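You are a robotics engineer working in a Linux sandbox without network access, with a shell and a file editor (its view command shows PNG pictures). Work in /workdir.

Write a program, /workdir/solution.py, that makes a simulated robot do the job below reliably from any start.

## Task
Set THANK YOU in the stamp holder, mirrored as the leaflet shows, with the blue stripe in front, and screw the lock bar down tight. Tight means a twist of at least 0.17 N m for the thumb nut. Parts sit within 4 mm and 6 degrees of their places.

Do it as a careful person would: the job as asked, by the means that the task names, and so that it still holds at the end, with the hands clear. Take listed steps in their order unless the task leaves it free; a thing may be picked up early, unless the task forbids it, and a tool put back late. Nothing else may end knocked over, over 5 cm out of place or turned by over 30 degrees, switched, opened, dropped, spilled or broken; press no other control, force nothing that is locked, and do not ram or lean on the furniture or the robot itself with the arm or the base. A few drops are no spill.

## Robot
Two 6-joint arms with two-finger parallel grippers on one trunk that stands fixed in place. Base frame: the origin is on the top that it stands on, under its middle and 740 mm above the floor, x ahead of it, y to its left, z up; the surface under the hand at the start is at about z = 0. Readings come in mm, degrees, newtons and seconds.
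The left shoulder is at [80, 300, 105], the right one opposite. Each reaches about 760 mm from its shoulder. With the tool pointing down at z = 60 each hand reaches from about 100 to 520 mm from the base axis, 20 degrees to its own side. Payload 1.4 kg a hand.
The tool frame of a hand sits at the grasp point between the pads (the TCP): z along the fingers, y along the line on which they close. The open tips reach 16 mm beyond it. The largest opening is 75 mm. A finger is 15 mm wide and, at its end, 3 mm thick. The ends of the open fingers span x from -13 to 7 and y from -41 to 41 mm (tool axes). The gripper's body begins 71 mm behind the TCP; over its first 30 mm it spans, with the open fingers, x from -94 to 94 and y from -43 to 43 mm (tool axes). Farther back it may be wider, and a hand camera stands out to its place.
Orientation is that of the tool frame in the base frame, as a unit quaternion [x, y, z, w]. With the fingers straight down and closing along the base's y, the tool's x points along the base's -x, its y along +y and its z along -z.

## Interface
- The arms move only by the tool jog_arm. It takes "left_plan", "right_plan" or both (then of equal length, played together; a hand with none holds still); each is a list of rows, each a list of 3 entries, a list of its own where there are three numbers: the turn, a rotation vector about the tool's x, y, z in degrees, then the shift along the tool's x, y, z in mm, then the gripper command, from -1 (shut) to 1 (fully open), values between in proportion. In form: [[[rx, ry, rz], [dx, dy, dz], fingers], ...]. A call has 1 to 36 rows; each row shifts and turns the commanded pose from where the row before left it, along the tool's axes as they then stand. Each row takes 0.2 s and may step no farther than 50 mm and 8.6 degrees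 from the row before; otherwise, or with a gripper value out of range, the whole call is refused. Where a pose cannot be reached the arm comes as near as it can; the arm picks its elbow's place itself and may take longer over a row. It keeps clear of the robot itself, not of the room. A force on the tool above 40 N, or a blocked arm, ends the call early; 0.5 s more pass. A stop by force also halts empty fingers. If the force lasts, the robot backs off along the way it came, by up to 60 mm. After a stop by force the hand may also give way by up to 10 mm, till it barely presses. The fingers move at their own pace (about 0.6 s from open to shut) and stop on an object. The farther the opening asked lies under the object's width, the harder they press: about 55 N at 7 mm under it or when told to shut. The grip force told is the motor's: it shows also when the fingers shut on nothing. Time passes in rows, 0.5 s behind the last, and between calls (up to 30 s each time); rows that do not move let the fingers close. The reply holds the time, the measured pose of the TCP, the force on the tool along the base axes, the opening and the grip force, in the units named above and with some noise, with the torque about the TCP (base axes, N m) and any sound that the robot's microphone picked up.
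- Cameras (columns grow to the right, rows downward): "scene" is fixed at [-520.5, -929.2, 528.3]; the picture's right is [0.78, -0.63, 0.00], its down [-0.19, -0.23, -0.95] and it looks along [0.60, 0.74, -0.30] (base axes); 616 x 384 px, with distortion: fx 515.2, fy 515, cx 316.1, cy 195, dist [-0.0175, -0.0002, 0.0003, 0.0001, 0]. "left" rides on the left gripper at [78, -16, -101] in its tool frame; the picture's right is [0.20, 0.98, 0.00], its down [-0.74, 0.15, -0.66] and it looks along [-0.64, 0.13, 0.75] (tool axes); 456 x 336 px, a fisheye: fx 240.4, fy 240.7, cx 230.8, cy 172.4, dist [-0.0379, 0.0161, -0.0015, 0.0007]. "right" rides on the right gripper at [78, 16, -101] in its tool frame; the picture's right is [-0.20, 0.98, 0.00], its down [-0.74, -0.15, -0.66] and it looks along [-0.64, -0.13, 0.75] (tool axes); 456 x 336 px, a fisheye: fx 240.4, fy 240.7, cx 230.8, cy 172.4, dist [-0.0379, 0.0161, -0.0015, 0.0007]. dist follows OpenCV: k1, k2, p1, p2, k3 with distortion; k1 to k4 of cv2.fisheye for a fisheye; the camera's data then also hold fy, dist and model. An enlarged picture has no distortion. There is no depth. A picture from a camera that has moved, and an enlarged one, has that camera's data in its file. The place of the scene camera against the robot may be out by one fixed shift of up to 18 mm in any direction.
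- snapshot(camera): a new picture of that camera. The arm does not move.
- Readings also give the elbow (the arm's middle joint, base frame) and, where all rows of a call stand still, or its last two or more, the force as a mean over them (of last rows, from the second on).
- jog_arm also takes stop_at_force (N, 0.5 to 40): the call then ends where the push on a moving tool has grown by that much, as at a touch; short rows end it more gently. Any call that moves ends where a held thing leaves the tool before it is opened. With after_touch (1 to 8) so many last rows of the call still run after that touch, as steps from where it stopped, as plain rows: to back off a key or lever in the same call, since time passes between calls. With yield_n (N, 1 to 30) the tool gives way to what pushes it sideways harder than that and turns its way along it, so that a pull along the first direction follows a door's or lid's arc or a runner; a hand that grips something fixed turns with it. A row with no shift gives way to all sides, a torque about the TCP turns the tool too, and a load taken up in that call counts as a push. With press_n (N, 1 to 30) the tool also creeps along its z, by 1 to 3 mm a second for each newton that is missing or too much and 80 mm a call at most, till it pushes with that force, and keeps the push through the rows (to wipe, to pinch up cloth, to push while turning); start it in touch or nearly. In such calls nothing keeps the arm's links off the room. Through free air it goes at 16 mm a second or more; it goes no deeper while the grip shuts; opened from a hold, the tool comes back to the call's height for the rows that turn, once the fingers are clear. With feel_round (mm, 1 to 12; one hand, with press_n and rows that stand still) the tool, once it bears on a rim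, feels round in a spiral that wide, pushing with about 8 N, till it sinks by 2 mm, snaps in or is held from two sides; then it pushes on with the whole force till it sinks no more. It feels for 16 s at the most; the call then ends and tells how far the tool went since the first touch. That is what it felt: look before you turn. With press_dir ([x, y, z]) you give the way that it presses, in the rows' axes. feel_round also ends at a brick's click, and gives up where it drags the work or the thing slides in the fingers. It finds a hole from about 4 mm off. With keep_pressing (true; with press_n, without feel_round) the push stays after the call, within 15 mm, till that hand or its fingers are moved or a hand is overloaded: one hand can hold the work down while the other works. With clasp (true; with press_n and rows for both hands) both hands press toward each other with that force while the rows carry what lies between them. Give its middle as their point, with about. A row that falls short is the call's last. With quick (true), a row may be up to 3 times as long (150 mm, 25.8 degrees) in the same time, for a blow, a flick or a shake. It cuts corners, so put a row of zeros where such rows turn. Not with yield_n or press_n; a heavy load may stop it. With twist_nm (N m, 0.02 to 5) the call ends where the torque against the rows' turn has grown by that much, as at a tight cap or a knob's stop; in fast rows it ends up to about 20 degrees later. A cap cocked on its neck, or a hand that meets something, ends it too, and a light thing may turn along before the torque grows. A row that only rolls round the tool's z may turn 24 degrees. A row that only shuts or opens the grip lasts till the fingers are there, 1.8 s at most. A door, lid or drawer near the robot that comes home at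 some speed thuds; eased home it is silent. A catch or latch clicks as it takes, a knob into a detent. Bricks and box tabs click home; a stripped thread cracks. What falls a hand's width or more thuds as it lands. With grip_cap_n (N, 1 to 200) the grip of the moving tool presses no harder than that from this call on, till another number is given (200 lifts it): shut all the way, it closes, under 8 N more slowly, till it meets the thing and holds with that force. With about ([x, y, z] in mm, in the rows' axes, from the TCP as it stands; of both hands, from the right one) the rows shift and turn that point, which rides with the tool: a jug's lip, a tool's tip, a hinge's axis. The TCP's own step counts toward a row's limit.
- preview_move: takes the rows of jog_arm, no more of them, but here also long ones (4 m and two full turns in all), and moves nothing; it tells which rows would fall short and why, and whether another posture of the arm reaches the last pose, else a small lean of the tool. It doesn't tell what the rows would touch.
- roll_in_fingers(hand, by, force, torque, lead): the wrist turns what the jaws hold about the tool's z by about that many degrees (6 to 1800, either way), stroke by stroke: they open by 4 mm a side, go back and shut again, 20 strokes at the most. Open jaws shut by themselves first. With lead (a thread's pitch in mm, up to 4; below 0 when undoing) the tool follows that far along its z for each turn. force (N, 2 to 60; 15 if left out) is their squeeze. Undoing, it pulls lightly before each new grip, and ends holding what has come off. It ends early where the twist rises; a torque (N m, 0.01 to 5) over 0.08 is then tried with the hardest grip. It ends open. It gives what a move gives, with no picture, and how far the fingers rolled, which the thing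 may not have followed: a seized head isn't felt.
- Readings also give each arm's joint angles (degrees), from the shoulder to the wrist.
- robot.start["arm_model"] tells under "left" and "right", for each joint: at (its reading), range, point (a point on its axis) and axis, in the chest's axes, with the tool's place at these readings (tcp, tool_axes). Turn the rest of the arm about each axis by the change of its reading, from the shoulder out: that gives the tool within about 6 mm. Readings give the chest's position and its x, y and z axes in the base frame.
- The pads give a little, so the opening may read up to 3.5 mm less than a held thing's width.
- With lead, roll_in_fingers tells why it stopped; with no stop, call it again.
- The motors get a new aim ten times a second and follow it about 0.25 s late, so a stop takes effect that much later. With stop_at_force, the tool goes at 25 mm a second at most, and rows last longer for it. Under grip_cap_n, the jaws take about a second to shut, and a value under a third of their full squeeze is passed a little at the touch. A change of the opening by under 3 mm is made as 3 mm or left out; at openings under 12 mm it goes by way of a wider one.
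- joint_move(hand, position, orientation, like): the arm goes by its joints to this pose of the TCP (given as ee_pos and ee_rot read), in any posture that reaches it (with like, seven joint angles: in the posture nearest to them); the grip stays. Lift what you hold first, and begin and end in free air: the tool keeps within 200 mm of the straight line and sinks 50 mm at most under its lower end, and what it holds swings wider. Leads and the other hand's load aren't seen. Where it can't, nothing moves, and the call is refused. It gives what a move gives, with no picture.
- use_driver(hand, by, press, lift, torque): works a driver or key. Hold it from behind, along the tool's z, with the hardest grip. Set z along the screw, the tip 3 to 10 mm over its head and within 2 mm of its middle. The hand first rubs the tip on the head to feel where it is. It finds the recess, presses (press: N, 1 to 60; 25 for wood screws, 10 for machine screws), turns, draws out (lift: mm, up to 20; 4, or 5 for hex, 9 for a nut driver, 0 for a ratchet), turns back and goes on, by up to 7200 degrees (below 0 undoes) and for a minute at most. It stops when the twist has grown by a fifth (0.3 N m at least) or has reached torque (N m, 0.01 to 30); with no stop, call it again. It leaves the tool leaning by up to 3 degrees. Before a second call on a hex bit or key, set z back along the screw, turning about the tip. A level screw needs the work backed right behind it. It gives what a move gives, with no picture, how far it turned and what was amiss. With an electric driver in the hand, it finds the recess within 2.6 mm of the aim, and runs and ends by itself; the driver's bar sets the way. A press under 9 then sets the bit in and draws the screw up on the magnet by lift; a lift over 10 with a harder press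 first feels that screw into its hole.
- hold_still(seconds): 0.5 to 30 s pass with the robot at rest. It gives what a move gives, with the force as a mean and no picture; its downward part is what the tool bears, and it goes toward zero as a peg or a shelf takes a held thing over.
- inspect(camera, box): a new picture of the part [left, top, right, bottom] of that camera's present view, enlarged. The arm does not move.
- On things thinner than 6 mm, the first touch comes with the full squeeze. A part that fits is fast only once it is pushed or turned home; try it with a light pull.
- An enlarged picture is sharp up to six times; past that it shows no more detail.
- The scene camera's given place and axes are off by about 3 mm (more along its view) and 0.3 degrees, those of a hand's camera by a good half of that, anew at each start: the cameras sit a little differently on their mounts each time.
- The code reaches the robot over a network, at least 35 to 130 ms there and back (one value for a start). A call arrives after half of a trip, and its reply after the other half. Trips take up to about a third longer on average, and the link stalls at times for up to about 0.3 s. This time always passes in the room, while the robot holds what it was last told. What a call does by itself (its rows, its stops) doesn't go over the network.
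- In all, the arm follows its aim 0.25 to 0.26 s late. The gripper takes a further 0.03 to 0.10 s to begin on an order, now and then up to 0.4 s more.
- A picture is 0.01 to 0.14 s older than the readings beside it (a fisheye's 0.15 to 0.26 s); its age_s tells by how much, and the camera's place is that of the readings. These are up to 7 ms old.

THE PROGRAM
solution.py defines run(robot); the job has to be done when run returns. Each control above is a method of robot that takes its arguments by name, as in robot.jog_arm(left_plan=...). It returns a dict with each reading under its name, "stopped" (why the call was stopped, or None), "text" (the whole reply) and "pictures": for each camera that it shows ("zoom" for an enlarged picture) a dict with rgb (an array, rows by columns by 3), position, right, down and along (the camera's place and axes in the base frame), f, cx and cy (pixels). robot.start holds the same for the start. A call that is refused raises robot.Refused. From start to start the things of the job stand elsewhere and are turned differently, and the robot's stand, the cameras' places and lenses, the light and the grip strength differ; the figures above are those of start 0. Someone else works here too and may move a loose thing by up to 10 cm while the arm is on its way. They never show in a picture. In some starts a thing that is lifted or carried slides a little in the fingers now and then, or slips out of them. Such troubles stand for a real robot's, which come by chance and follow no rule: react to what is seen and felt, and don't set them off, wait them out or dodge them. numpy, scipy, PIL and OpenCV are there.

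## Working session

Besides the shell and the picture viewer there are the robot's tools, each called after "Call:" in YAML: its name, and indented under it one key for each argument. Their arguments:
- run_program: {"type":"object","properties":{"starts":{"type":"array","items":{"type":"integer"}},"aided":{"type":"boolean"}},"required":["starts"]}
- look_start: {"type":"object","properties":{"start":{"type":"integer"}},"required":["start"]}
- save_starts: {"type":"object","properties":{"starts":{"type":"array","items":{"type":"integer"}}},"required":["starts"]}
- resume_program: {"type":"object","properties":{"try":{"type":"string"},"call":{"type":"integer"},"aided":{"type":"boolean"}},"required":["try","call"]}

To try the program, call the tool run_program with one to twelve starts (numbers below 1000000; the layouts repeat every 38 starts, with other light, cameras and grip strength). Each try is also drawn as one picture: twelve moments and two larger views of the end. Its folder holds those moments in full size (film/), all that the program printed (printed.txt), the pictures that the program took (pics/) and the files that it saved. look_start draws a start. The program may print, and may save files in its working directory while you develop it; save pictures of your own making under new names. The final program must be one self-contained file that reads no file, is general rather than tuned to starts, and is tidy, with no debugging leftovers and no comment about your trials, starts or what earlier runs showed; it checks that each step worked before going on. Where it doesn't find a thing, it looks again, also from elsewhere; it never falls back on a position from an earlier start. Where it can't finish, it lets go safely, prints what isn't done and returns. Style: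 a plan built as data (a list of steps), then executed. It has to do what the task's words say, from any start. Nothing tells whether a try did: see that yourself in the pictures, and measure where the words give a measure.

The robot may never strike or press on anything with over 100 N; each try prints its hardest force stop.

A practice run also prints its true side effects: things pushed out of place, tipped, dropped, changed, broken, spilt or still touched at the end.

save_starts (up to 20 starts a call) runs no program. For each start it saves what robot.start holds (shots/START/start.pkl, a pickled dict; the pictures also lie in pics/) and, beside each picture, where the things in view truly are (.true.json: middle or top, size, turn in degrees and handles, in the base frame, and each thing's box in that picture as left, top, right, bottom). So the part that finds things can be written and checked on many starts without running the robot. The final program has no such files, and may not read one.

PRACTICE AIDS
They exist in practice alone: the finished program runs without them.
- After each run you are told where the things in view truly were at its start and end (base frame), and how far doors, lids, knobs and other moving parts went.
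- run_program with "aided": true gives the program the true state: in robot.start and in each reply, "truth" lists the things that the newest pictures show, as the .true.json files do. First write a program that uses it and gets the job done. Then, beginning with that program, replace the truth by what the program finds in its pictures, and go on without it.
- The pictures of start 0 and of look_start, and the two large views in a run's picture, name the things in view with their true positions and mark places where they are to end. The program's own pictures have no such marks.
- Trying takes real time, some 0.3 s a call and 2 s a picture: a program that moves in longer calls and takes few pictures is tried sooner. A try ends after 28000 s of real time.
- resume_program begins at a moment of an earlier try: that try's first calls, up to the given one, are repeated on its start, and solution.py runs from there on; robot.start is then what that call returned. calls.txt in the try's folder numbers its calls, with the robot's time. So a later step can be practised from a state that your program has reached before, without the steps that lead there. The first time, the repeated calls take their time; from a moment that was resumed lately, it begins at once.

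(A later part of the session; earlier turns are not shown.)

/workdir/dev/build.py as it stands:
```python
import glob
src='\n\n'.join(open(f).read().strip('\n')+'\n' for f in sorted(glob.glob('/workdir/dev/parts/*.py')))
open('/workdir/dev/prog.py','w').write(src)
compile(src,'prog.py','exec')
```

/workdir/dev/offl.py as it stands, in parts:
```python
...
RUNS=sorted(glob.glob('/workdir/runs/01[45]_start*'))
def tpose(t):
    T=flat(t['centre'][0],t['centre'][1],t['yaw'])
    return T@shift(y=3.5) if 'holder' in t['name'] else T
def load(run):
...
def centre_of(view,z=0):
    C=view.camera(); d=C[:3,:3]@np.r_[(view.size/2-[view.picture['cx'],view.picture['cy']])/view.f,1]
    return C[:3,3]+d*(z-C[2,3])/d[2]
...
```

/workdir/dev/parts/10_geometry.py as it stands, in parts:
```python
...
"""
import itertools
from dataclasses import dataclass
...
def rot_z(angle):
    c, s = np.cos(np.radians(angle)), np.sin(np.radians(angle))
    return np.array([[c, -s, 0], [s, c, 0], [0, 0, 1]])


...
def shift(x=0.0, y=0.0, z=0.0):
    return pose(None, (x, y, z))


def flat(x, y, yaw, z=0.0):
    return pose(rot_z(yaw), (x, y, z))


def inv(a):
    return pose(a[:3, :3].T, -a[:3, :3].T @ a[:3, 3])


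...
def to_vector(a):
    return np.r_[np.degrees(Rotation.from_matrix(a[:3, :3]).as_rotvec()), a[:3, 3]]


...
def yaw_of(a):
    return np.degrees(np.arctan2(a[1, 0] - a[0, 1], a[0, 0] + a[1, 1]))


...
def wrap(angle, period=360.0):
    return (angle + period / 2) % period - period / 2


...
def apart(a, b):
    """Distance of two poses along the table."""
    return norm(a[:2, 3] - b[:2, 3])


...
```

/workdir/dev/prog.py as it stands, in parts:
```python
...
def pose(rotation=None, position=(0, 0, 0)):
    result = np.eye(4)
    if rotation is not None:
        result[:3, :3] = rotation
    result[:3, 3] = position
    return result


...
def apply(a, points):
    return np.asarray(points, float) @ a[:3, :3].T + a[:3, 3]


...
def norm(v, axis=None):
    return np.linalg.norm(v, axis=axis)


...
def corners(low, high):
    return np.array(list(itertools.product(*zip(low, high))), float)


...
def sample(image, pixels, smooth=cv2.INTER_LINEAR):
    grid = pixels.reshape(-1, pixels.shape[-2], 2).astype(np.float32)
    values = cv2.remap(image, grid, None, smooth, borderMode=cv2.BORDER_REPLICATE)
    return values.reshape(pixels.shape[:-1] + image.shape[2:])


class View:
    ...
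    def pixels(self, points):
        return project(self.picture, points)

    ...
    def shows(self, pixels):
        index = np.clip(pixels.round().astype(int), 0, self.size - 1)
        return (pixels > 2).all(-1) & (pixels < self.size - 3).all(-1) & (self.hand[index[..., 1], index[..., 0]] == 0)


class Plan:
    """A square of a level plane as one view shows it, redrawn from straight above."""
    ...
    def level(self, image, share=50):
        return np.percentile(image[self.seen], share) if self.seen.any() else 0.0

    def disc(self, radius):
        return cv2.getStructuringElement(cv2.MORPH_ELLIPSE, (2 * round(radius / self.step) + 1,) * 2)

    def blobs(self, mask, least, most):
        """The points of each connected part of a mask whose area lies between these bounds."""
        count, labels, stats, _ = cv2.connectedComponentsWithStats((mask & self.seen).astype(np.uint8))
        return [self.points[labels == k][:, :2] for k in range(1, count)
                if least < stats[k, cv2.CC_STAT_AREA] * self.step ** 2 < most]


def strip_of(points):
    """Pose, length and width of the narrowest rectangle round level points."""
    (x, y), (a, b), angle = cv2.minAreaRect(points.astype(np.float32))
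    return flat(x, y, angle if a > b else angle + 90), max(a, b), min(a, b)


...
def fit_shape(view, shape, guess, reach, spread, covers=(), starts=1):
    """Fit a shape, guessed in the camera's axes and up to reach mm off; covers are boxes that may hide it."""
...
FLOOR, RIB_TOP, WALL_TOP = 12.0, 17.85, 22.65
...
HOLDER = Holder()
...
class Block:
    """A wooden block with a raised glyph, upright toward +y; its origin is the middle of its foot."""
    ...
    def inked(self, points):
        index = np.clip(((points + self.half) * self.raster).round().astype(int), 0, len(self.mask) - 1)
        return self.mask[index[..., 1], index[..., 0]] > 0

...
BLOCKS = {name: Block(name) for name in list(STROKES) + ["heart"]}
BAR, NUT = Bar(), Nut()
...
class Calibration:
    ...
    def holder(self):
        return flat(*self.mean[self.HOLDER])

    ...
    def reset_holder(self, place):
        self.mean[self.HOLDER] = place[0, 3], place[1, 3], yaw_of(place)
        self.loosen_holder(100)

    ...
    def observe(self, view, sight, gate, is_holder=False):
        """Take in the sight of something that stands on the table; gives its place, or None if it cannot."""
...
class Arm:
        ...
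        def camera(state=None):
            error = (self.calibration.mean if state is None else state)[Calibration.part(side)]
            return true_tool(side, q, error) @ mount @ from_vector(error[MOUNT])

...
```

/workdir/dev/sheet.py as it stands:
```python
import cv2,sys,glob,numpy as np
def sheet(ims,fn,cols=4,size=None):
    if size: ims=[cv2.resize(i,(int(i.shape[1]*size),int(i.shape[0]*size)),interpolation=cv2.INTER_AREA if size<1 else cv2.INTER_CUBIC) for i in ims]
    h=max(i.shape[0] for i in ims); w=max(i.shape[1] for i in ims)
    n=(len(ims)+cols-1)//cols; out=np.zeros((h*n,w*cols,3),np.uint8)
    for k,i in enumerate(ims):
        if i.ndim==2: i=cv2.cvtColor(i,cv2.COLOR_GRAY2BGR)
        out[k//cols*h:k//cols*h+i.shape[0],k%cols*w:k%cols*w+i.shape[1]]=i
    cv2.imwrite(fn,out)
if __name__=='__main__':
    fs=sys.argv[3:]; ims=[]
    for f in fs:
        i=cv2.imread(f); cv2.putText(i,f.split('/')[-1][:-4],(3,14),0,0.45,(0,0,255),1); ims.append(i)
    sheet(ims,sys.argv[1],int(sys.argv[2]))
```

View /tmp/a.png

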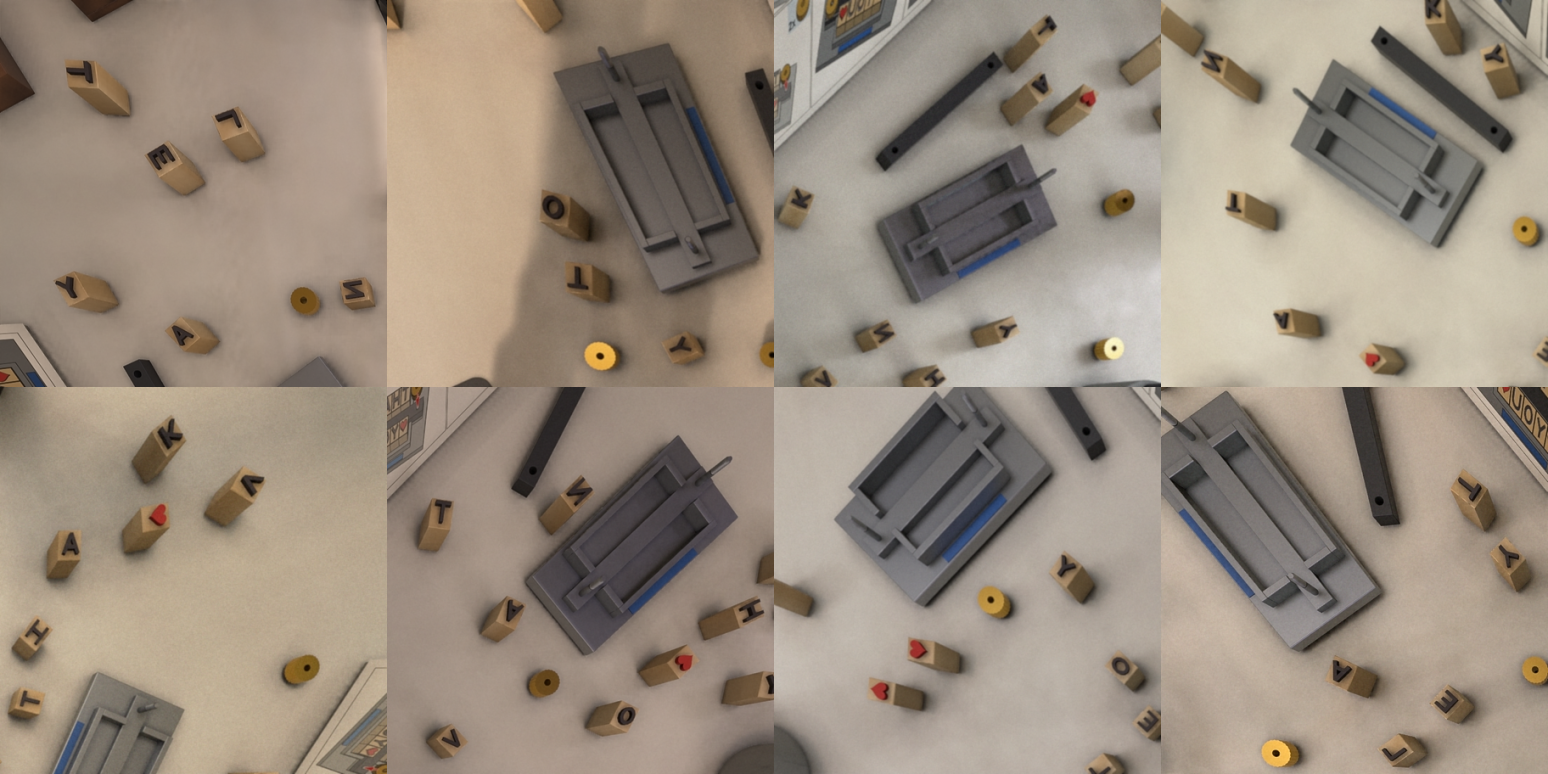

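```bash
cd /workdir && sed -i 's/^import itertools$/import functools\nimport itertools/' dev/parts/10_geometry.py && cat > dev/parts/40_find.py <<'E'
# ---------------------------------------------------------- finding things

GLYPH_TURNS = np.arange(0, 360, 10)


def peaks_of(plan, image, least, spacing):
    """Rows and columns of an image's peaks, the highest first."""
    found = np.argwhere((image > least) & (image == cv2.dilate(image, plan.disc(spacing))) & plan.seen)
    return sorted(map(tuple, found), key=lambda index: -image[index])


def holder_guesses(view, centre, half):
    """Where the holder would stand, for each blue stripe in view."""
    plan = Plan(view, centre, half, FLOOR, 1.0)
    bluer, cooler = plan.blue - plan.green, -plan.warmth
    mask = (bluer > plan.level(bluer) + .22) & (cooler > plan.level(cooler) + .5)
    guesses = []
    for points in plan.blobs(mask, 200, 1300):
        place, length, width = strip_of(points)
        if 55 < length < 105 and width < 16:
            guesses += [place @ flat(0, 0, turn) @ shift(y=-HOLDER.stripe_middle) for turn in (0, 180)]
    return guesses


def bar_guesses(view, centre, half):
    """Where dark strips of the bar's size lie."""
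    plan = Plan(view, centre, half, BAR.high[2] / 2, 1.5)
    dark = cv2.morphologyEx(plan.red, cv2.MORPH_BLACKHAT, np.ones((25, 25), np.uint8))
    guesses = []
    for least in (.5, .8):
        mask = cv2.morphologyEx((dark > least).astype(np.uint8), cv2.MORPH_OPEN, plan.disc(5)) > 0
        for place, length, width in map(strip_of, plan.blobs(mask, 1800, 6500)):
            if 148 < length < 190 and width < 38 and all(apart(place, other) > 15 for other in guesses):
                guesses.append(place)
    return guesses


def nut_guesses(view, centre, half):
    """Where brass discs with a dark hole lie."""
    plan = Plan(view, centre, half, NUT.high[2], 1.0)
    yellow = plan.green - plan.blue
    brass = cv2.morphologyEx(yellow - plan.level(yellow), cv2.MORPH_CLOSE, plan.disc(5))
    hole = cv2.GaussianBlur(cv2.morphologyEx(plan.red, cv2.MORPH_BLACKHAT, plan.disc(5)), (0, 0), 1.5)
    hole *= cv2.erode(brass, plan.disc(8)) > .2
    return [flat(*plan.points[index][:2], 0) for index in peaks_of(plan, hole, .25, 10)[:6]]


@functools.cache
def glyph_patterns(smear):
    """The top of every block at every turn, a millimetre to the pixel; smear is the relief's shift in the view."""
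    grid = np.dstack(np.meshgrid(*[np.arange(-15.25, 15.5, .5)] * 2))
    rotations = np.array([rot_z(turn)[:2, :2] for turn in GLYPH_TURNS])[:, None]

    def coarse(mask):
        return mask.reshape(-1, 31, 2, 31, 2).mean((2, 4), dtype=np.float32).reshape(-1, 31 * 31)

    faces = coarse((abs(grid @ rotations) < (9.5, 11.5)).all(-1))
    layers = [(grid - share * np.array(smear)) @ rotations for share in (0, .5, 1)]
    patterns = np.array([coarse(~np.any([block.inked(layer) for layer in layers], 0)) for block in BLOCKS.values()])
    patterns -= (patterns * faces).sum(-1, keepdims=True) / faces.sum(-1, keepdims=True)
    return faces, patterns * faces / np.sqrt((patterns ** 2 * faces).sum(-1, keepdims=True))


def read_glyph(view, point, z):
    """The block whose top fits best near a point at this height: its shape, its place and how well it fits."""
    plan = Plan(view, point, 20.5, z, .5)
    eye = view.camera()[:3, 3]
    faces, patterns = glyph_patterns(tuple(np.round((point - eye[:2]) * 3 / (eye[2] - z))))
    patch = cv2.resize(plan.green - plan.green.mean(), (41, 41), interpolation=cv2.INTER_AREA)
    windows = np.lib.stride_tricks.sliding_window_view(patch, (31, 31)).reshape(121, -1).T
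    contrast = np.sqrt(np.maximum(faces @ windows ** 2 - (faces @ windows) ** 2 / faces.sum(1, keepdims=True), 1))
    match = patterns @ windows / contrast
    is_red = np.ptp(np.percentile((plan.red - plan.green)[25:-25, 25:-25], (0, 90))) > .3 and \
        np.percentile((plan.red - plan.green)[25:-25, 25:-25], 80) - np.median(plan.red - plan.green) > .45
    match[np.array([name == "heart" for name in BLOCKS]) != is_red] *= .7
    kind, turn, offset = np.unravel_index(match.argmax(), match.shape)
    place = flat(*(point + np.array(divmod(offset, 11))[::-1] - 5.25), GLYPH_TURNS[turn], z - Block.high[2])
    return list(BLOCKS.values())[kind], place, match.max()


def block_guesses(view, centre, half):
    """Shape, place and likeness for each glyph on wood."""
    plan = Plan(view, centre, half, Block.high[2] + 1.5, 1.0)
    ink = cv2.morphologyEx(plan.green, cv2.MORPH_BLACKHAT, np.ones((19, 19), np.uint8))
    wood = cv2.blur((plan.warmth > plan.level(plan.warmth) + .2).astype(np.float32), (27, 27))
    ink = cv2.GaussianBlur(np.minimum(ink, .8) * plan.seen, (0, 0), 5) * (wood > .2)
    guesses = [read_glyph(view, plan.points[index][:2], Block.high[2]) for index in peaks_of(plan, ink, .14, 9)[:25]]
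    return [guess for guess in guesses if guess[2] > .6]
E
cat > dev/d1.py <<'E'
from offl import *
def shape_of(t):
    n=t['name']
    return BAR if 'bar' in n else NUT if 'nut' in n else BLOCKS['heart'] if 'heart' in n else BLOCKS[n.split()[1].upper()] if 'letter' in n else None
def survey(run):
    cal,arms,truth,views=load(run); V=list(views); found=False
    for a,v,n,tag in V:
        if n!='inspect': continue
        for g in holder_guesses(v,centre_of(v),200):
            si=fit_shape(v,HOLDER,inv(v.camera())@g,12,[4,4,4,10,10,20])
            if si.score>.45 and si.shown>.4:
                if not found: cal.reset_holder(v.camera()@si.pose); found=True
                cal.observe(v,si,6,True); break
    H=[tpose(t) for t in truth.values() if 'holder' in t['name']][0]
    T=[(shape_of(t),cal.holder@inv(H)@tpose(t)) for t in truth.values() if shape_of(t)]
    return cal,V,T
if __name__=='__main__':
  rows=[]
  for run in RUNS:
    cal,V,T=survey(run); t0=time.process_time(); tf=0
    for i,(a,v,n,tag) in enumerate(V):
        C=v.camera()
        if n=='inspect':
            c=centre_of(v); G=block_guesses(v,c,200)+[(NUT,g,1) for g in nut_guesses(v,c,200)]
        else: G=[(BAR,g,1) for g in bar_guesses(v,C[:2,3],400)]
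        for sh,g,m in G:
            t1=time.process_time()
            si=fit_shape(v,sh,inv(C)@g,4,[2,2,5,3,3,3]); tf+=time.process_time()-t1
            k=min(range(len(T)),key=lambda k:apart(T[k][1],g)); d=apart(T[k][1],g)
            ok=d<15 and T[k][0] is sh; dy=wrap(yaw_of(C@si.pose)-yaw_of(T[k][1]),360/sh.turns)
            ang=np.degrees(np.arctan2(apart(C,g),C[2,3]))
            rows.append((run[-10:],i,sh.name,m,si.score,si.shown,ok,d,dy,ang,k,T[k][0].name,g[0,3],g[1,3],to_vector(inv(g)@C@si.pose)))
    R=[r for r in rows if r[0]==run[-10:]]
    print(run[-10:],'t %.1f fit %.1f'%(time.process_time()-t0,tf),'true',sum(r[6] for r in R),'false',sum(not r[6] for r in R),{T[k][0].name+str(k):sum(r[6] and r[10]==k for r in R) for k in range(len(T))}.values())
  pickle.dump(rows,open('/tmp/rows.pkl','wb'))
E
cd dev && python d1.py
```

```text
014_start2 t 27.8 fit 10.8 true 81 false 275 dict_values([np.int64(2), np.int64(5), np.int64(6), np.int64(9), np.int64(9), np.int64(4), np.int64(5), np.int64(8), np.int64(9), np.int64(3), np.int64(2), np.int64(6), np.int64(6), np.int64(3), np.int64(4)])
14_start28 t 25.1 fit 13.3 true 29 false 425 dict_values([np.int64(2), np.int64(2), np.int64(2), np.int64(1), np.int64(1), np.int64(1), np.int64(4), np.int64(4), np.int64(2), np.int64(1), np.int64(0), np.int64(3), np.int64(3), np.int64(0), np.int64(3), np.int64(0)])
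015_start0 t 23.7 fit 13.3 true 82 false 364 dict_values([np.int64(5), np.int64(9), np.int64(6), np.int64(7), np.int64(8), np.int64(7), np.int64(7), np.int64(4), np.int64(4), np.int64(4), np.int64(3), np.int64(8), np.int64(3), np.int64(0), np.int64(7)])
015_start1 t 21.7 fit 11.5 true 86 false 291 dict_values([np.int64(10), np.int64(4), np.int64(8), np.int64(3), np.int64(5), np.int64(6), np.int64(7), np.int64(6), np.int64(4), np.int64(9), np.int64(2), np.int64(8), np.int64(8), np.int64(4), np.int64(2)])
15_start13 t 23.8 fit 13.0 true 87 false 343 dict_values([np.int64(7), np.int64(9), np.int64(5), np.int64(11), np.int64(3), np.int64(5), np.int64(5), np.int64(5), np.int64(6), np.int64(2), np.int64(8), np.int64(6), np.int64(3), np.int64(4), np.int64(3), np.int64(5)])
15_start21 t 23.9 fit 13.5 true 83 false 368 dict_values([np.int64(7), np.int64(7), np.int64(4), np.int64(5), np.int64(5), np.int64(6), np.int64(8), np.int64(7), np.int64(6), np.int64(7), np.int64(2), np.int64(10), np.int64(6), np.int64(3)])
15_start31 t 22.7 fit 12.0 true 70 false 315 dict_values([np.int64(4), np.int64(5), np.int64(7), np.int64(1), np.int64(4), np.int64(6), np.int64(5), np.int64(3), np.int64(5), np.int64(8), np.int64(2), np.int64(6), np.int64(6), np.int64(4), np.int64(2), np.int64(2)])
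015_start9 t 24.2 fit 13.1 true 79 false 353 dict_values([np.int64(6), np.int64(6), np.int64(9), np.int64(5), np.int64(3), np.int64(3), np.int64(6), np.int64(5), np.int64(3), np.int64(9), np.int64(3), np.int64(5), np.int64(9), np.int64(3), np.int64(4)])
```

```bash
cd /workdir/dev && cat > d2.py <<'E'
import pickle,numpy as np
np.set_printoptions(precision=2,suppress=True,linewidth=200)
R=pickle.load(open('/tmp/rows.pkl','rb'))
P=lambda x:np.percentile(x,[0,5,25,50,75,95,100]) if len(x) else None
for kind in('block','nut','bar'):
    S=[r for r in R if (r[2] if r[2] in('nut','bar') else 'block')==kind]
    for lab,Q in(('true',[r for r in S if r[6]]),('wrongname',[r for r in S if not r[6] and r[7]<15]),('false',[r for r in S if r[7]>=15])):
        print(kind,lab,len(Q),'ncc',P([r[3] for r in Q]),'score',P([r[4] for r in Q]))
    Q=[r for r in S if r[6]]; print('  d',P([r[7] for r in Q]),'dy',P([abs(r[8]) for r in Q]),'ang',P([r[9] for r in Q]))
for r in [r for r in R if not r[6] and r[7]<15 and r[2] not in('nut','bar') and r[3]>.72]: print(r[:3],r[11],np.array(r[3:6]),round(r[9]))
print([(r[0],r[1],r[2],round(float(r[3]),2),round(float(r[4]),2),round(r[12]),round(r[13])) for r in R if r[7]>=15 and r[2] not in('nut','bar') and r[3]>.72 and r[4]>.42])
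E
python d2.py | cut -c1-1500
```

```text
block true 476 ncc [0.63 0.77 0.85 0.88 0.91 0.94 0.97] score [0.19 0.55 0.61 0.65 0.68 0.72 0.74]
block wrongname 30 ncc [0.6  0.61 0.65 0.68 0.82 0.9  0.92] score [0.08 0.12 0.25 0.43 0.58 0.65 0.72]
block false 2051 ncc [0.6  0.61 0.63 0.67 0.71 0.8  0.94] score [0.   0.05 0.08 0.12 0.17 0.27 0.72]
  d [ 0.2   0.42  1.04  1.72  2.66  8.86 14.53] dy [  0.     0.05   0.21   0.43   0.73   1.41 130.58] ang [ 0.76  7.64 16.85 27.3  37.7  48.99 56.44]
nut true 105 ncc [1. 1. 1. 1. 1. 1. 1.] score [0.49 0.52 0.61 0.65 0.72 0.76 0.8 ]
nut wrongname 40 ncc [1. 1. 1. 1. 1. 1. 1.] score [0.15 0.16 0.19 0.21 0.24 0.29 0.31]
nut false 610 ncc [1. 1. 1. 1. 1. 1. 1.] score [0.08 0.12 0.16 0.21 0.27 0.34 0.62]
  d [ 0.11  0.25  0.76  1.33  2.55  8.44 14.37] dy [0.01 0.01 0.08 0.1  0.29 0.49 0.5 ] ang [ 5.71 11.39 20.69 25.75 38.33 50.87 57.37]
bar true 16 ncc [1. 1. 1. 1. 1. 1. 1.] score [0.44 0.57 0.66 0.69 0.73 0.74 0.74]
bar wrongname 0 ncc None score None
bar false 3 ncc [1. 1. 1. 1. 1. 1. 1.] score [0.19 0.2  0.26 0.34 0.5  0.62 0.66]
  d [0.44 0.89 1.35 1.81 3.17 4.68 7.06] dy [0.12 0.13 0.2  0.45 0.67 1.21 1.28] ang [15.87 19.51 27.81 32.02 36.83 40.36 41.08]
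('014_start2', 19, 'A') V [0.86 0.58 1.  ] 2
('14_start28', 18, 'T') L [0.77 0.53 0.65] 20
('015_start0', 37, 'A') V [0.85 0.57 0.96] 24
('015_start0', 41, 'A') V [0.89 0.57 1.  ] 24
('015_start0', 66, 'A') V [0.92 0.63 1.  ] 35
('015_start0', 78, 'A') V [0.91 0.66 0.99] 57
('015_start1', 71, 'Y') H [0.79 0.17 0.74] 51
('015_start1', 78, 'H') N [0.81 0.58 1.  ] 56
('15_start21', 38, 'A') Y [0.82 0.6  0.71] 52
('15_start21', 78, 'K') N [0.77 0.32 1.  ] 43
('15_start31', 66, 'H') N [0.81 0.63 1.  ] 38
('015_start9', 16, 'A') V [0.85 0.52 0.94] 10
('015_start9', 18, 'A') V [0.85 0.58 1.  ] 10
[('014_start2', 22, 'L', 0.89, 0.66, 264, -243), ('014_start2', 38, 'L', 0.8, 0.67, 263, -244), ('014_start2', 61, 'L', 0.75, 0.6, 269, -254), ('014_start2', 62, 'L', 0.77, 0.64, 269, -254), ('14_start28', 1, 'heart', 0.91, 0.67, 67, 609), ('14_start28', 1, 'heart', 0.8, 0.55, 49, 665), ('14_start28', 2, 'K', 0.8, 0.53, 188, 648), ('14_start28', 2, 'N', 0.8, 0.58, 216, 694), ('14_start28', 2, 'heart', 0.92, 0.67, 68, 609), ('14_start28', 2, 'heart', 0.94, 0.62, 48, 664), ('14_start28', 2, 'A', 0.87, 0.58, 271, 710), ('14_start28', 30, 'A', 0.77, 0.57, 221, 112), ('14_start28', 33, 'A', 0.78, 0.61, 222, 113), ('14_start28', 34, 'A', 0.78, 0.59, 222, 112), ('14_start28', 34, 'L', 0.8, 0.61, 204, 200), ('14_start28', 38, 'A', 0.83, 0.6, 229, 94), ('14_start28', 41, 'L', 0.83, 0.55, 213, 186), ('14_start28', 66, 'Y', 0.89, 0.51, 277, 320), ('14_start28', 71, 'L', 0.85, 0.58, 235, 190), ('14_start28', 78, 'L', 0.91, 0.52, 237, 185), ('015_start0', 22, 'L', 0.84, 0.55, 207, -300), ('015_start0', 55, 'L', 0.85, 0.71, 198, -306), ('015_start0', 62, 'L', 0.81, 0.66, 201, -310), ('015_start0', 81, 'L', 0.8, 0.66, 205, -300), ('015_start0', 82, 'L', 0.83, 0.63, 205, -301), ('015_start1', 22, 'L',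 0.88, 0.63, 262, -243), ('015_start1', 81, 'L', 0.77, 0.56, 262, -246), ('15_start21', 18, 'A', 0.91, 0.65, 285, 221), ('15_start21', 19, 'V', 0.93, 0.66, 286, 221), ('15_start21', 22, 'L', 0.89, 0.64, 217, -299), ('15_start21', 37, 'V', 0.93, 0.72, 285, 217), ('15_start21', 41, 'V', 0.93, 0.72
```

```bash
cd /workdir/dev && cat > d3.py <<'E'
from d1 import *
R=pickle.load(open('/tmp/rows.pkl','rb')); ims=[]
W=[r for r in R if not r[6] and r[7]<15 and r[2] not in('nut','bar') and r[3]>.72 and r[4]>.45]
for run in RUNS:
    Q=[r for r in W if r[0]==run[-10:]]
    if not Q: continue
    cal,V,T=survey(run)
    for r in Q:
        v=V[r[1]][1]; p=Plan(v,r[12:14],20,30,.25); im=np.clip(np.exp(p.log)[::-1,:,::-1]*1.4,0,255).astype(np.uint8).copy()
        sh=BLOCKS[r[11]]; C=v.camera(); g=T[r[10]][1].copy(); g[:2,3]=r[12:14]; si=fit_shape(v,sh,inv(C)@g,4,[2,2,5,3,3,3])
        cv2.putText(im,'%s %.2f %s %.2f'%(r[2],r[4],r[11],si.score),(2,12),0,.45,(0,0,255),1); ims.append(im)
sheet(ims,'/tmp/a.png',6,1)
E
python d3.py
```

```text
(no output)
```

View /tmp/a.png

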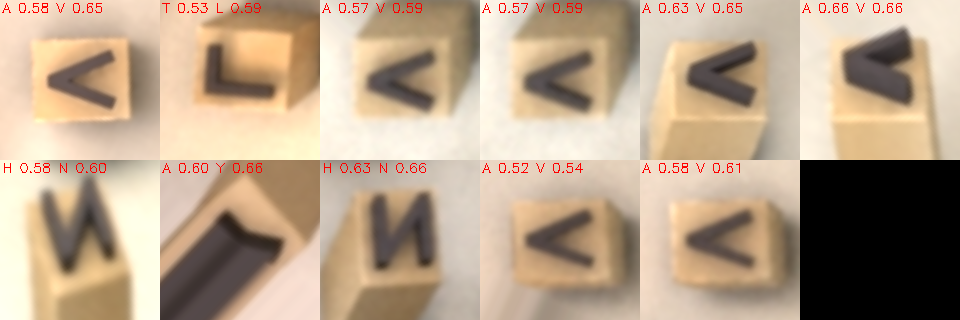

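```bash
cd /workdir/dev && cat > d4.py <<'E'
from d1 import *
ims=[]
for run in ['/workdir/runs/015_start0','/workdir/runs/014_start28','/workdir/runs/015_start31']:
    cal,V,T=survey(run); b=[p for s,p in T if s is BAR][0]; k=0
    for a,v,n,tag in V:
        if n!='snapshot': continue
        px=v.pixels(apply(inv(v.camera())@b,corners(BAR.low,BAR.high)))
        if v.shows(px).mean()<.7 or k>=4: continue
        k+=1; p=Plan(v,b[:2,3],130,6,1.5); dark=cv2.morphologyEx(p.red,cv2.MORPH_BLACKHAT,np.ones((25,25),np.uint8))
        im=np.clip(np.exp(p.log)[:,:,::-1],0,255).astype(np.uint8)
        m=np.dstack([(dark>.5)*255,(dark>.8)*255,(~p.seen)*128]).astype(np.uint8); ims+= [im.copy(),m]
sheet(ims,'/tmp/a.png',8,1)
E
python d4.py
```

```text
(no output)
```

View /tmp/a.png

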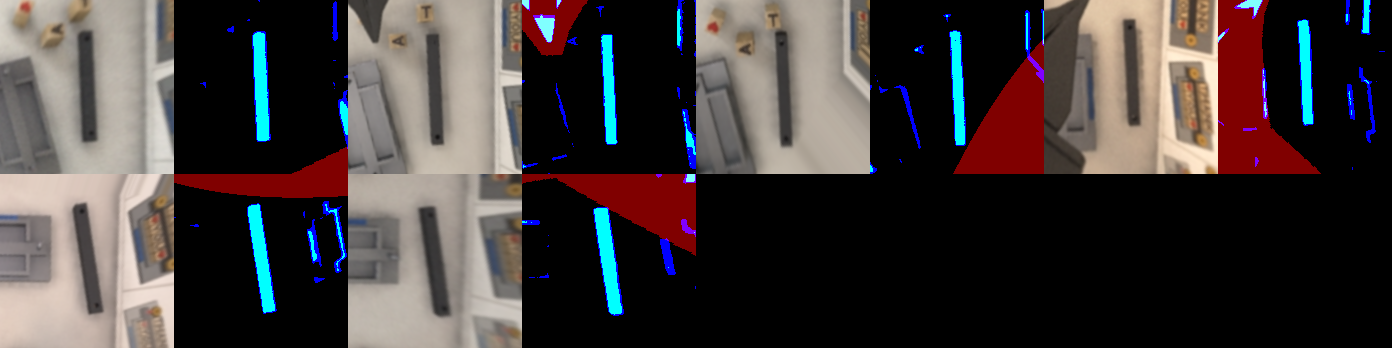

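```bash
cd /workdir/dev && cat > d5.py <<'E'
from d1 import *
R=pickle.load(open('/tmp/rows.pkl','rb'))
for run in RUNS:
    cal,V,T=survey(run)
    print(run[-8:],[(T[k][0].name,T[k][1][:2,3].round().tolist(),n) for k in range(len(T)) for n in [sum(bool(r[6] and r[10]==k and r[0]==run[-10:]) for r in R)] if n<2])
import json
P=[]
for s in range(38):
    for t in json.load(open(glob.glob('/workdir/shots/%d/pics/*scene.true.json'%s)[0])):
        if isinstance(t,dict) and shape_of(t): P.append(t['centre'][:2])
P=np.array(P); print(np.percentile(P,[0,1,5,50,95,99,100],axis=0).T)
xs,ys=np.meshgrid(np.arange(-100,700,4),np.arange(-900,900,4),indexing='ij'); pts=np.dstack([xs,ys,0*xs+20.]); cnt=0*xs
for a,v,n,tag in V:
    if n=='snapshot':
        C=v.camera(); cnt+=v.shows(v.pixels(apply(inv(C),pts)))&(norm(pts[...,:2]-C[:2,3],-1)<340)
im=cv2.applyColorMap(np.uint8(np.minimum(cnt,5)*50),cv2.COLORMAP_VIRIDIS)
for p in P: cv2.circle(im,(int((p[1]+900)/4),int((p[0]+100)/4)),1,(0,0,255),-1)
cv2.imwrite('/tmp/a.png',cv2.resize(im[::-1,::-1],None,fx=2.5,fy=2.5,interpolation=0))
E
python d5.py
```

```text
4_start2 []
_start28 [('N', [202.0, 703.0], 1), ('K', [175.0, 656.0], 1), ('heart', [32.0, 673.0], 1), ('heart', [52.0, 616.0], 1), ('bar', [422.0, 457.0], 0), ('V', [259.0, 720.0], 0), ('E', [282.0, 211.0], 0)]
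5_start0 [('V', [275.0, 209.0], 0)]
5_start1 []
_start13 []
_start21 []
_start31 [('N', [324.0, 212.0], 1)]
5_start9 []Traceback (most recent call last):
  File "/workdir/dev/d5.py", line 11, in <module>
    P=np.array(P); print(np.percentile(P,[0,1,5,50,95,99,100],axis=0).T)
                         ~~~~~~~~~~~~~^^^^^^^^^^^^^^^^^^^^^^^^^^^^^^^
    return _quantile_unchecked(
        a, q, axis, out, overwrite_input, method, keepdims, weights)
    return _ureduce(a,
                    func=_quantile_ureduce_func,
    ...<5 lines>...
                    overwrite_input=overwrite_input,
                    method=method)
    r = func(a, **kwargs)
    result = _quantile(arr,
                       quantiles=q,
    ...<2 lines>...
                       out=out,
                       weights=wgt)
    slices_having_nans = np.isnan(arr[-1, ...])
                                  ~~~^^^^^^^^^
IndexError: index -1 is out of bounds for axis 0 with size 0
```

View /tmp/a.png

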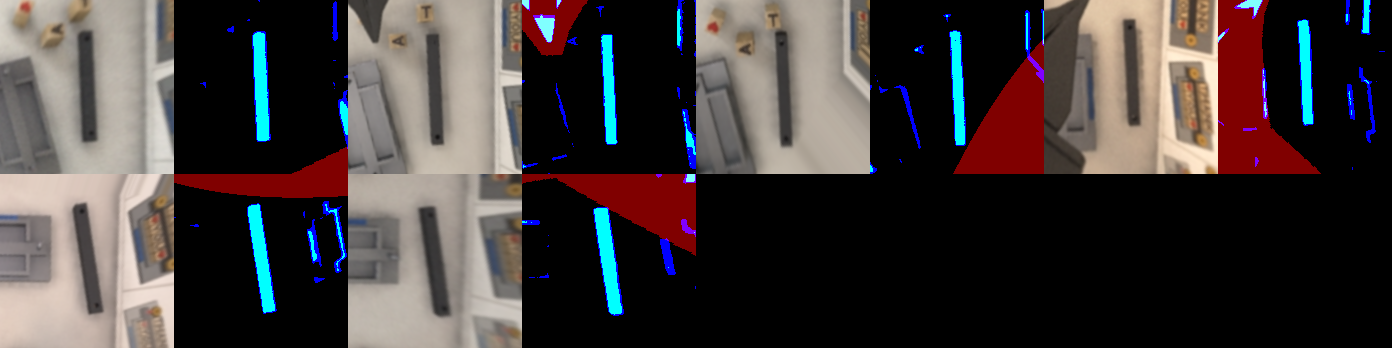

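```bash
cd /workdir/dev && head -c 400 ../shots/0/pics/*scene.true.json; echo; cat ../tab.py | head -20
```

```text
{"time_s": 0.0, "things": [{"name": "stamp holder", "centre": [281.0, -29.0, 21.0], "size": [180.0, 97.0, 42.0], "yaw": -105.0, "tilt": 0, "foot_top_z": [0.0, 42.0], "box": [303, 227, 343, 263]}, {"name": "letter t block", "centre": [376.0, -195.0, 17.0], "size": [20.0, 24.0, 33.0], "yaw": 177.0, "tilt": 0, "foot_top_z": [0.0, 33.0], "box": [403, 250, 417, 266]}, {"name": "letter h block", "centre
import json,sys,glob,pickle
for s in map(int,sys.argv[1:]):
    T={}
    for c in ['scene','left','right']:
        for t in json.load(open(f'shots/{s}/pics/000_{c}.true.json'))['things']:
            T[(t['name'],tuple(t['centre']))]=t
    d=pickle.load(open(f'shots/{s}/start.pkl','rb'))
    print('==',s,d['pictures']['scene']['position'],d['pictures']['scene']['f'],d['pictures']['scene']['rgb'].shape,d['pictures']['left']['f'],d['pictures']['left']['rgb'].shape, d['left_ee_pos'],d['right_ee_pos'])
    print('; '.join(f"{k[0].replace('letter ','').replace(' block','')} {int(t['centre'][0])},{int(t['centre'][1])},{int(t['centre'][2])} y{int(t['yaw'])}"+(f" tilt{t['tilt']}" if t['tilt'] else '')+(f" {t['size']}" if 'block' not in k[0] or t['size']!=[20,24,33] else '') for k,t in sorted(T.items())))
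```

```bash
cd /workdir/dev && sed -i "s/%s)\[0\])):/%s)[0]))['things']:/" d5.py && python d5.py | tail -2
```

```text
[[   0.     47.    107.    281.5   475.75  500.5   556.  ]
 [-353.   -317.25 -246.75   41.5   305.75  623.75  715.  ]]
```

View /tmp/a.png

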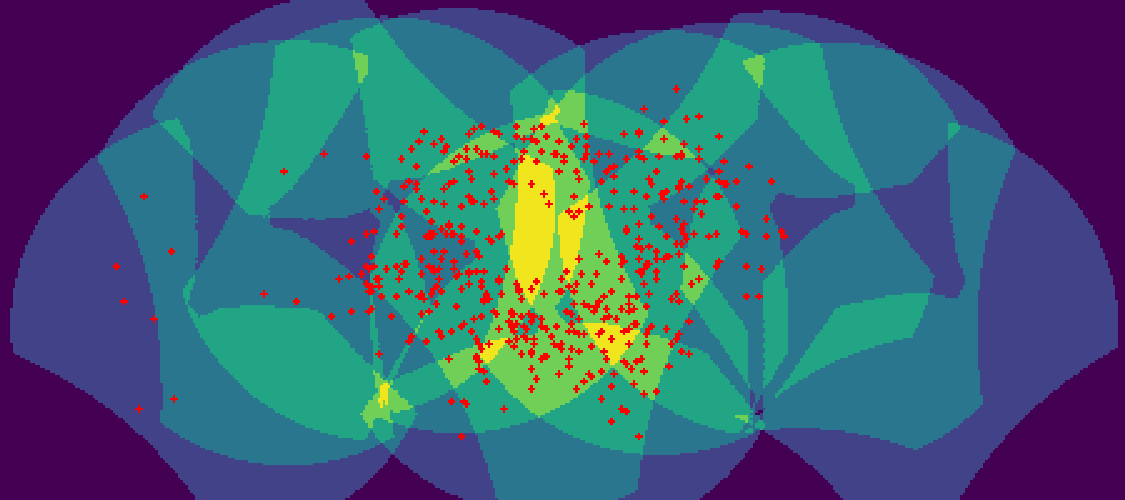

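```bash
cd /workdir && python - <<'E'
s=open('dev/parts/40_find.py').read()
a=s.index('def nut_guesses')
s=s[:a]+'''def nut_guesses(view, centre, half):
    """Where plain brass discs with a dark hole lie."""
    plan = Plan(view, centre, half, NUT.high[2], 1.0)
    yellow = plan.green - plan.blue
    brass = cv2.morphologyEx(yellow - plan.level(yellow), cv2.MORPH_CLOSE, plan.disc(5))
    dark = cv2.morphologyEx(plan.red, cv2.MORPH_BLACKHAT, plan.disc(5))
    hole = cv2.GaussianBlur(dark, (0, 0), 1.5)
    rim = plan.disc(10) - np.pad(plan.disc(5), 5)
    hole -= 4 * cv2.filter2D(dark, -1, rim / rim.sum())
    hole *= cv2.erode(brass, plan.disc(8)) > .2
    return [flat(*plan.points[index][:2], 0) for index in peaks_of(plan, hole, .12, 10)[:6]]


@functools.cache
def glyph_patterns(smear):
    """The top of every block at every turn, a millimetre to the pixel; smear is the relief's shift in the view."""
    grid = np.dstack(np.meshgrid(*[np.arange(-15.25, 15.5, .5)] * 2))
    rotations = np.array([rot_z(turn)[:2, :2] for turn in GLYPH_TURNS])[:, None]

    def coarse(mask):
        return mask.reshape(-1, 31, 2, 31, 2).mean((2, 4), dtype=np.float32).reshape(-1, 31 * 31)

    faces = coarse((abs(grid @ rotations) < (9.5, 11.5)).all(-1))
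    layers = [(grid - share * np.array(smear)) @ rotations for share in (0, .5, 1)]
    patterns = np.array([coarse(~np.any([block.inked(layer) for layer in layers], 0)) for block in BLOCKS.values()])
    patterns -= (patterns * faces).sum(-1, keepdims=True) / faces.sum(-1, keepdims=True)
    return faces, patterns * faces / np.sqrt((patterns ** 2 * faces).sum(-1, keepdims=True))


def guess_block(view, point):
    """The standing block whose top fits best near a point: its shape, its place and how well it fits."""
    plan = Plan(view, point, 20.5, Block.high[2], .5)
    eye = view.camera()[:3, 3]
    faces, patterns = glyph_patterns(tuple(np.round((point - eye[:2]) * 3 / (eye[2] - plan.z))))
    patch = cv2.resize(plan.green - plan.green.mean(), (41, 41), interpolation=cv2.INTER_AREA)
    windows = np.lib.stride_tricks.sliding_window_view(patch, (31, 31)).reshape(121, -1).T
    contrast = np.sqrt(np.maximum(faces @ windows ** 2 - (faces @ windows) ** 2 / faces.sum(1, keepdims=True), 1))
    match = patterns @ windows / contrast
    kind, turn, offset = np.unravel_index(match.argmax(), match.shape)
    place = flat(*(point + np.array(divmod(offset, 11))[::-1] - 5.25), GLYPH_TURNS[turn])
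    return list(BLOCKS.values())[kind], place, match.max()


def block_guesses(view, centre, half):
    """Shape and place for each glyph on wood."""
    plan = Plan(view, centre, half, Block.high[2] + 1.5, 1.0)
    ink = cv2.morphologyEx(plan.green, cv2.MORPH_BLACKHAT, np.ones((19, 19), np.uint8))
    wood = cv2.blur((plan.warmth > plan.level(plan.warmth) + .2).astype(np.float32), (27, 27))
    ink = cv2.GaussianBlur(np.minimum(ink, .8) * plan.seen, (0, 0), 5) * (wood > .2)
    guesses = [guess_block(view, plan.points[index][:2]) for index in peaks_of(plan, ink, .14, 9)[:25]]
    return [(shape, place) for shape, place, match in guesses if match > .7]


def read_glyph(view, place):
    """Which block has this pose in the camera's axes: how alike it looks, its shape and its turn against the pose."""
    grid = np.dstack(np.meshgrid(np.arange(-9, 9.1, .5), np.arange(-11, 11.1, .5), Block.high[2]))
    pixels, eye = view.pixels(apply(place, grid)), inv(place)[:3, 3]
    free = view.shows(pixels)
    if free.mean() < .8:
        return 0.0, None, 0
    red, green, _ = np.moveaxis(sample(view.rgb, pixels), -1, 0)
    run = (eye[:2] - grid[..., :2]) / (eye[2] - Block.high[2])
    readings = []
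    for block, turn in itertools.product(BLOCKS.values(), (0, 180)):
        ink = np.any([block.inked((grid[..., :2] + h * run) @ rot_z(turn)[:2, :2]) for h in range(4)], 0)
        pattern = cv2.GaussianBlur((~ink).astype(np.float32), (0, 0), 1.2)
        is_red = np.median((red / green)[ink]) > 1.5 * np.median((red / green)[~ink])
        if is_red == (block.name == "heart"):
            readings.append((np.corrcoef(pattern[free], green[free])[0, 1], block, turn))
    return max(readings, key=lambda reading: reading[0], default=(0.0, None, 0))


def small_things_in(view, centre, half):
    """Shape and sight of each block and nut that stands in this square of the table."""
    to_camera, found = inv(view.camera()), []
    for shape, place in block_guesses(view, centre, half):
        sight = fit_shape(view, shape, to_camera @ place, 4, (2, 2, 5, 3, 3, 3))
        likeness, read, turn = read_glyph(view, sight.pose)
        if likeness > .7 and (read is not shape or turn):
            shape, sight = read, fit_shape(view, read, sight.pose @ flat(0, 0, turn), 2, (2, 2, 3, 2, 2, 2))
        sight.likeness = likeness
        if likeness > .7 and sight.score > .4:
            found.append((shape, sight))
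    sights = [fit_shape(view, NUT, to_camera @ place, 4, (2, 2, 5, 3, 3, 3)) for place in nut_guesses(view, centre, half)]
    return found + [(NUT, sight) for sight in sights if sight.score > .45 and sight.shown > .6]


def bare_table(view):
    """The pixels that show nothing but the table."""
    log = np.log(view.rgb)
    light = cv2.GaussianBlur(log.mean(2), (0, 0), .8)
    smooth = (np.hypot(*np.gradient(light)) < .018) & (view.hand == 0) & (light > 3.3)
    tint = cv2.GaussianBlur(log[..., ::2] - log[..., 1:2], (0, 0), 1.5)
    usual = smooth & (light > np.percentile(light[smooth], 35))
    tint -= np.median(tint[usual], 0)
    plain = smooth & (abs(tint.sum(2)) < .1) & (abs(np.diff(tint)[..., 0]) < .25) & (light > np.median(light[usual]) - .75)
    plain = cv2.morphologyEx(plain.astype(np.uint8), cv2.MORPH_OPEN, np.ones((5, 5), np.uint8))
    _, labels, stats, _ = cv2.connectedComponentsWithStats(plain, connectivity=4)
    return (plain > 0) & (stats[labels, cv2.CC_STAT_AREA] > 2000)
'''
open('dev/parts/40_find.py','w').write(s)
E
cat > dev/d6.py <<'E'
from d1 import *
P=lambda x:np.percentile(x,[0,1,5,25,50,75,95,100]) if len(x) else None
rows=[];ims=[]
for run in RUNS:
    cal,V,T=survey(run); t0=time.process_time()
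    for i,(a,v,n,tag) in enumerate(V):
        C=v.camera()
        if n=='snapshot':
            if i in(28,63) or (i==77 and len(ims)%5==2):
                im=v.picture['rgb'][:,:,::-1].copy(); im[bare_table(v),1]=255; ims.append(im)
            continue
        for sh,si in small_things_in(v,centre_of(v),200):
            g=C@si.pose; k=min(range(len(T)),key=lambda k:apart(T[k][1],g)); d=apart(T[k][1],g)
            dy=wrap(yaw_of(g)-yaw_of(T[k][1]),360/sh.turns); ok=d<22 and T[k][0] is sh and abs(dy)<10
            rows.append((run[-10:],i,sh.name,getattr(si,'likeness',1),si.score,si.shown,ok,d,dy,np.degrees(np.arctan2(apart(C,g),C[2,3])),k,T[k][0].name,g[0,3],g[1,3],g[2,3]))
    print(run[-8:],'%.1f'%(time.process_time()-t0),end='; ')
for nut in(0,1):
    Q=[r for r in rows if r[6] and (r[2]=='nut')==nut]; print(len(Q),'like',P([r[3] for r in Q]),'score',P([r[4] for r in Q]),'z',P([r[14] for r in Q]))
for r in rows:
    if not r[6] and (r[7]<22 or r[2] not in 'LVE') and '28' not in r[0]: print(r[:3],r[11],np.array(r[3:6]),np.array(r[7:10]+r[12:]).round())
sheet(ims,'/tmp/a.png',4,.8)
E
cd dev && python d6.py
```

```text
4_start2 26.9; _start28 23.7; 5_start0 22.0; 5_start1 19.8; _start13 19.4; _start21 19.9; _start31 17.8; 5_start9 18.8; 429 like [0.76 0.79 0.84 0.9  0.93 0.95 0.97 0.99] score [0.49 0.53 0.56 0.62 0.65 0.68 0.72 0.74] z [-9.07 -7.44 -5.03 -2.82 -1.43 -0.04  2.1   8.09]
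104 like [1. 1. 1. 1. 1. 1. 1. 1.] score [0.49 0.49 0.52 0.61 0.65 0.72 0.75 0.78] z [-7.29 -7.15 -5.49 -3.7  -2.09 -0.66  0.71  2.6 ]
('014_start2', 19, 'A') V [0.9  0.58 1.  ] [   8. -179.    2.  323.  275.   -5.]
('014_start2', 37, 'A') V [0.93 0.68 1.  ] [   1. -180.   13.  325.  268.    0.]
('014_start2', 66, 'A') V [0.96 0.62 1.  ] [   4. -180.   42.  328.  272.   -4.]
('015_start0', 37, 'A') V [0.92 0.57 0.96] [  1. 179.  24. 275. 210.  -2.]
('015_start0', 41, 'A') V [0.93 0.57 1.  ] [  1. 179.  24. 275. 210.  -1.]
('015_start0', 66, 'A') V [0.95 0.63 1.  ] [  2. 180.  36. 276. 211.  -4.]
('015_start0', 78, 'A') V [0.95 0.66 0.99] [  5. 180.  57. 274. 214.  -1.]
('015_start1', 66, 'A') V [0.95 0.6  1.  ] [  5. 180.  42. 333. 270.  -3.]
('015_start1', 78, 'H') N [0.84 0.58 1.  ] [  7.  -0.  56. 330. 193.  -2.]
('15_start13', 66, 'A') V [0.95 0.63 1.  ] [  5. 180.  47. 322. 327.  -1.]
('15_start21', 18, 'A') nut [0.93 0.65 0.96] [123. -73.  10. 285. 220.  -1.]
('15_start21', 66, 'A') nut [0.95 0.59 1.  ] [120. -73.  37. 283. 217.  -3.]
('15_start31', 66, 'H') N [0.85 0.63 1.  ] [  4.  -0.  38. 327. 215.  -3.]
('15_start31', 66, 'A') V [0.94 0.64 1.  ] [  6. 179.  43. 327. 273.  -5.]
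('015_start9', 16, 'A') V [0.91 0.52 0.94] [  1. 180.  10. 280. 317.  -0.]
('015_start9', 18, 'A') V [0.91 0.58 1.  ] [  2. 179.  10. 280. 317.  -1.]
('015_start9', 19, 'A') V [0.93 0.57 0.83] [  2. 180.  10. 280. 317.  -3.]
('015_start9', 66, 'A') V [0.95 0.6  1.  ] [  3. 179.  45. 280. 320.  -2.]
```

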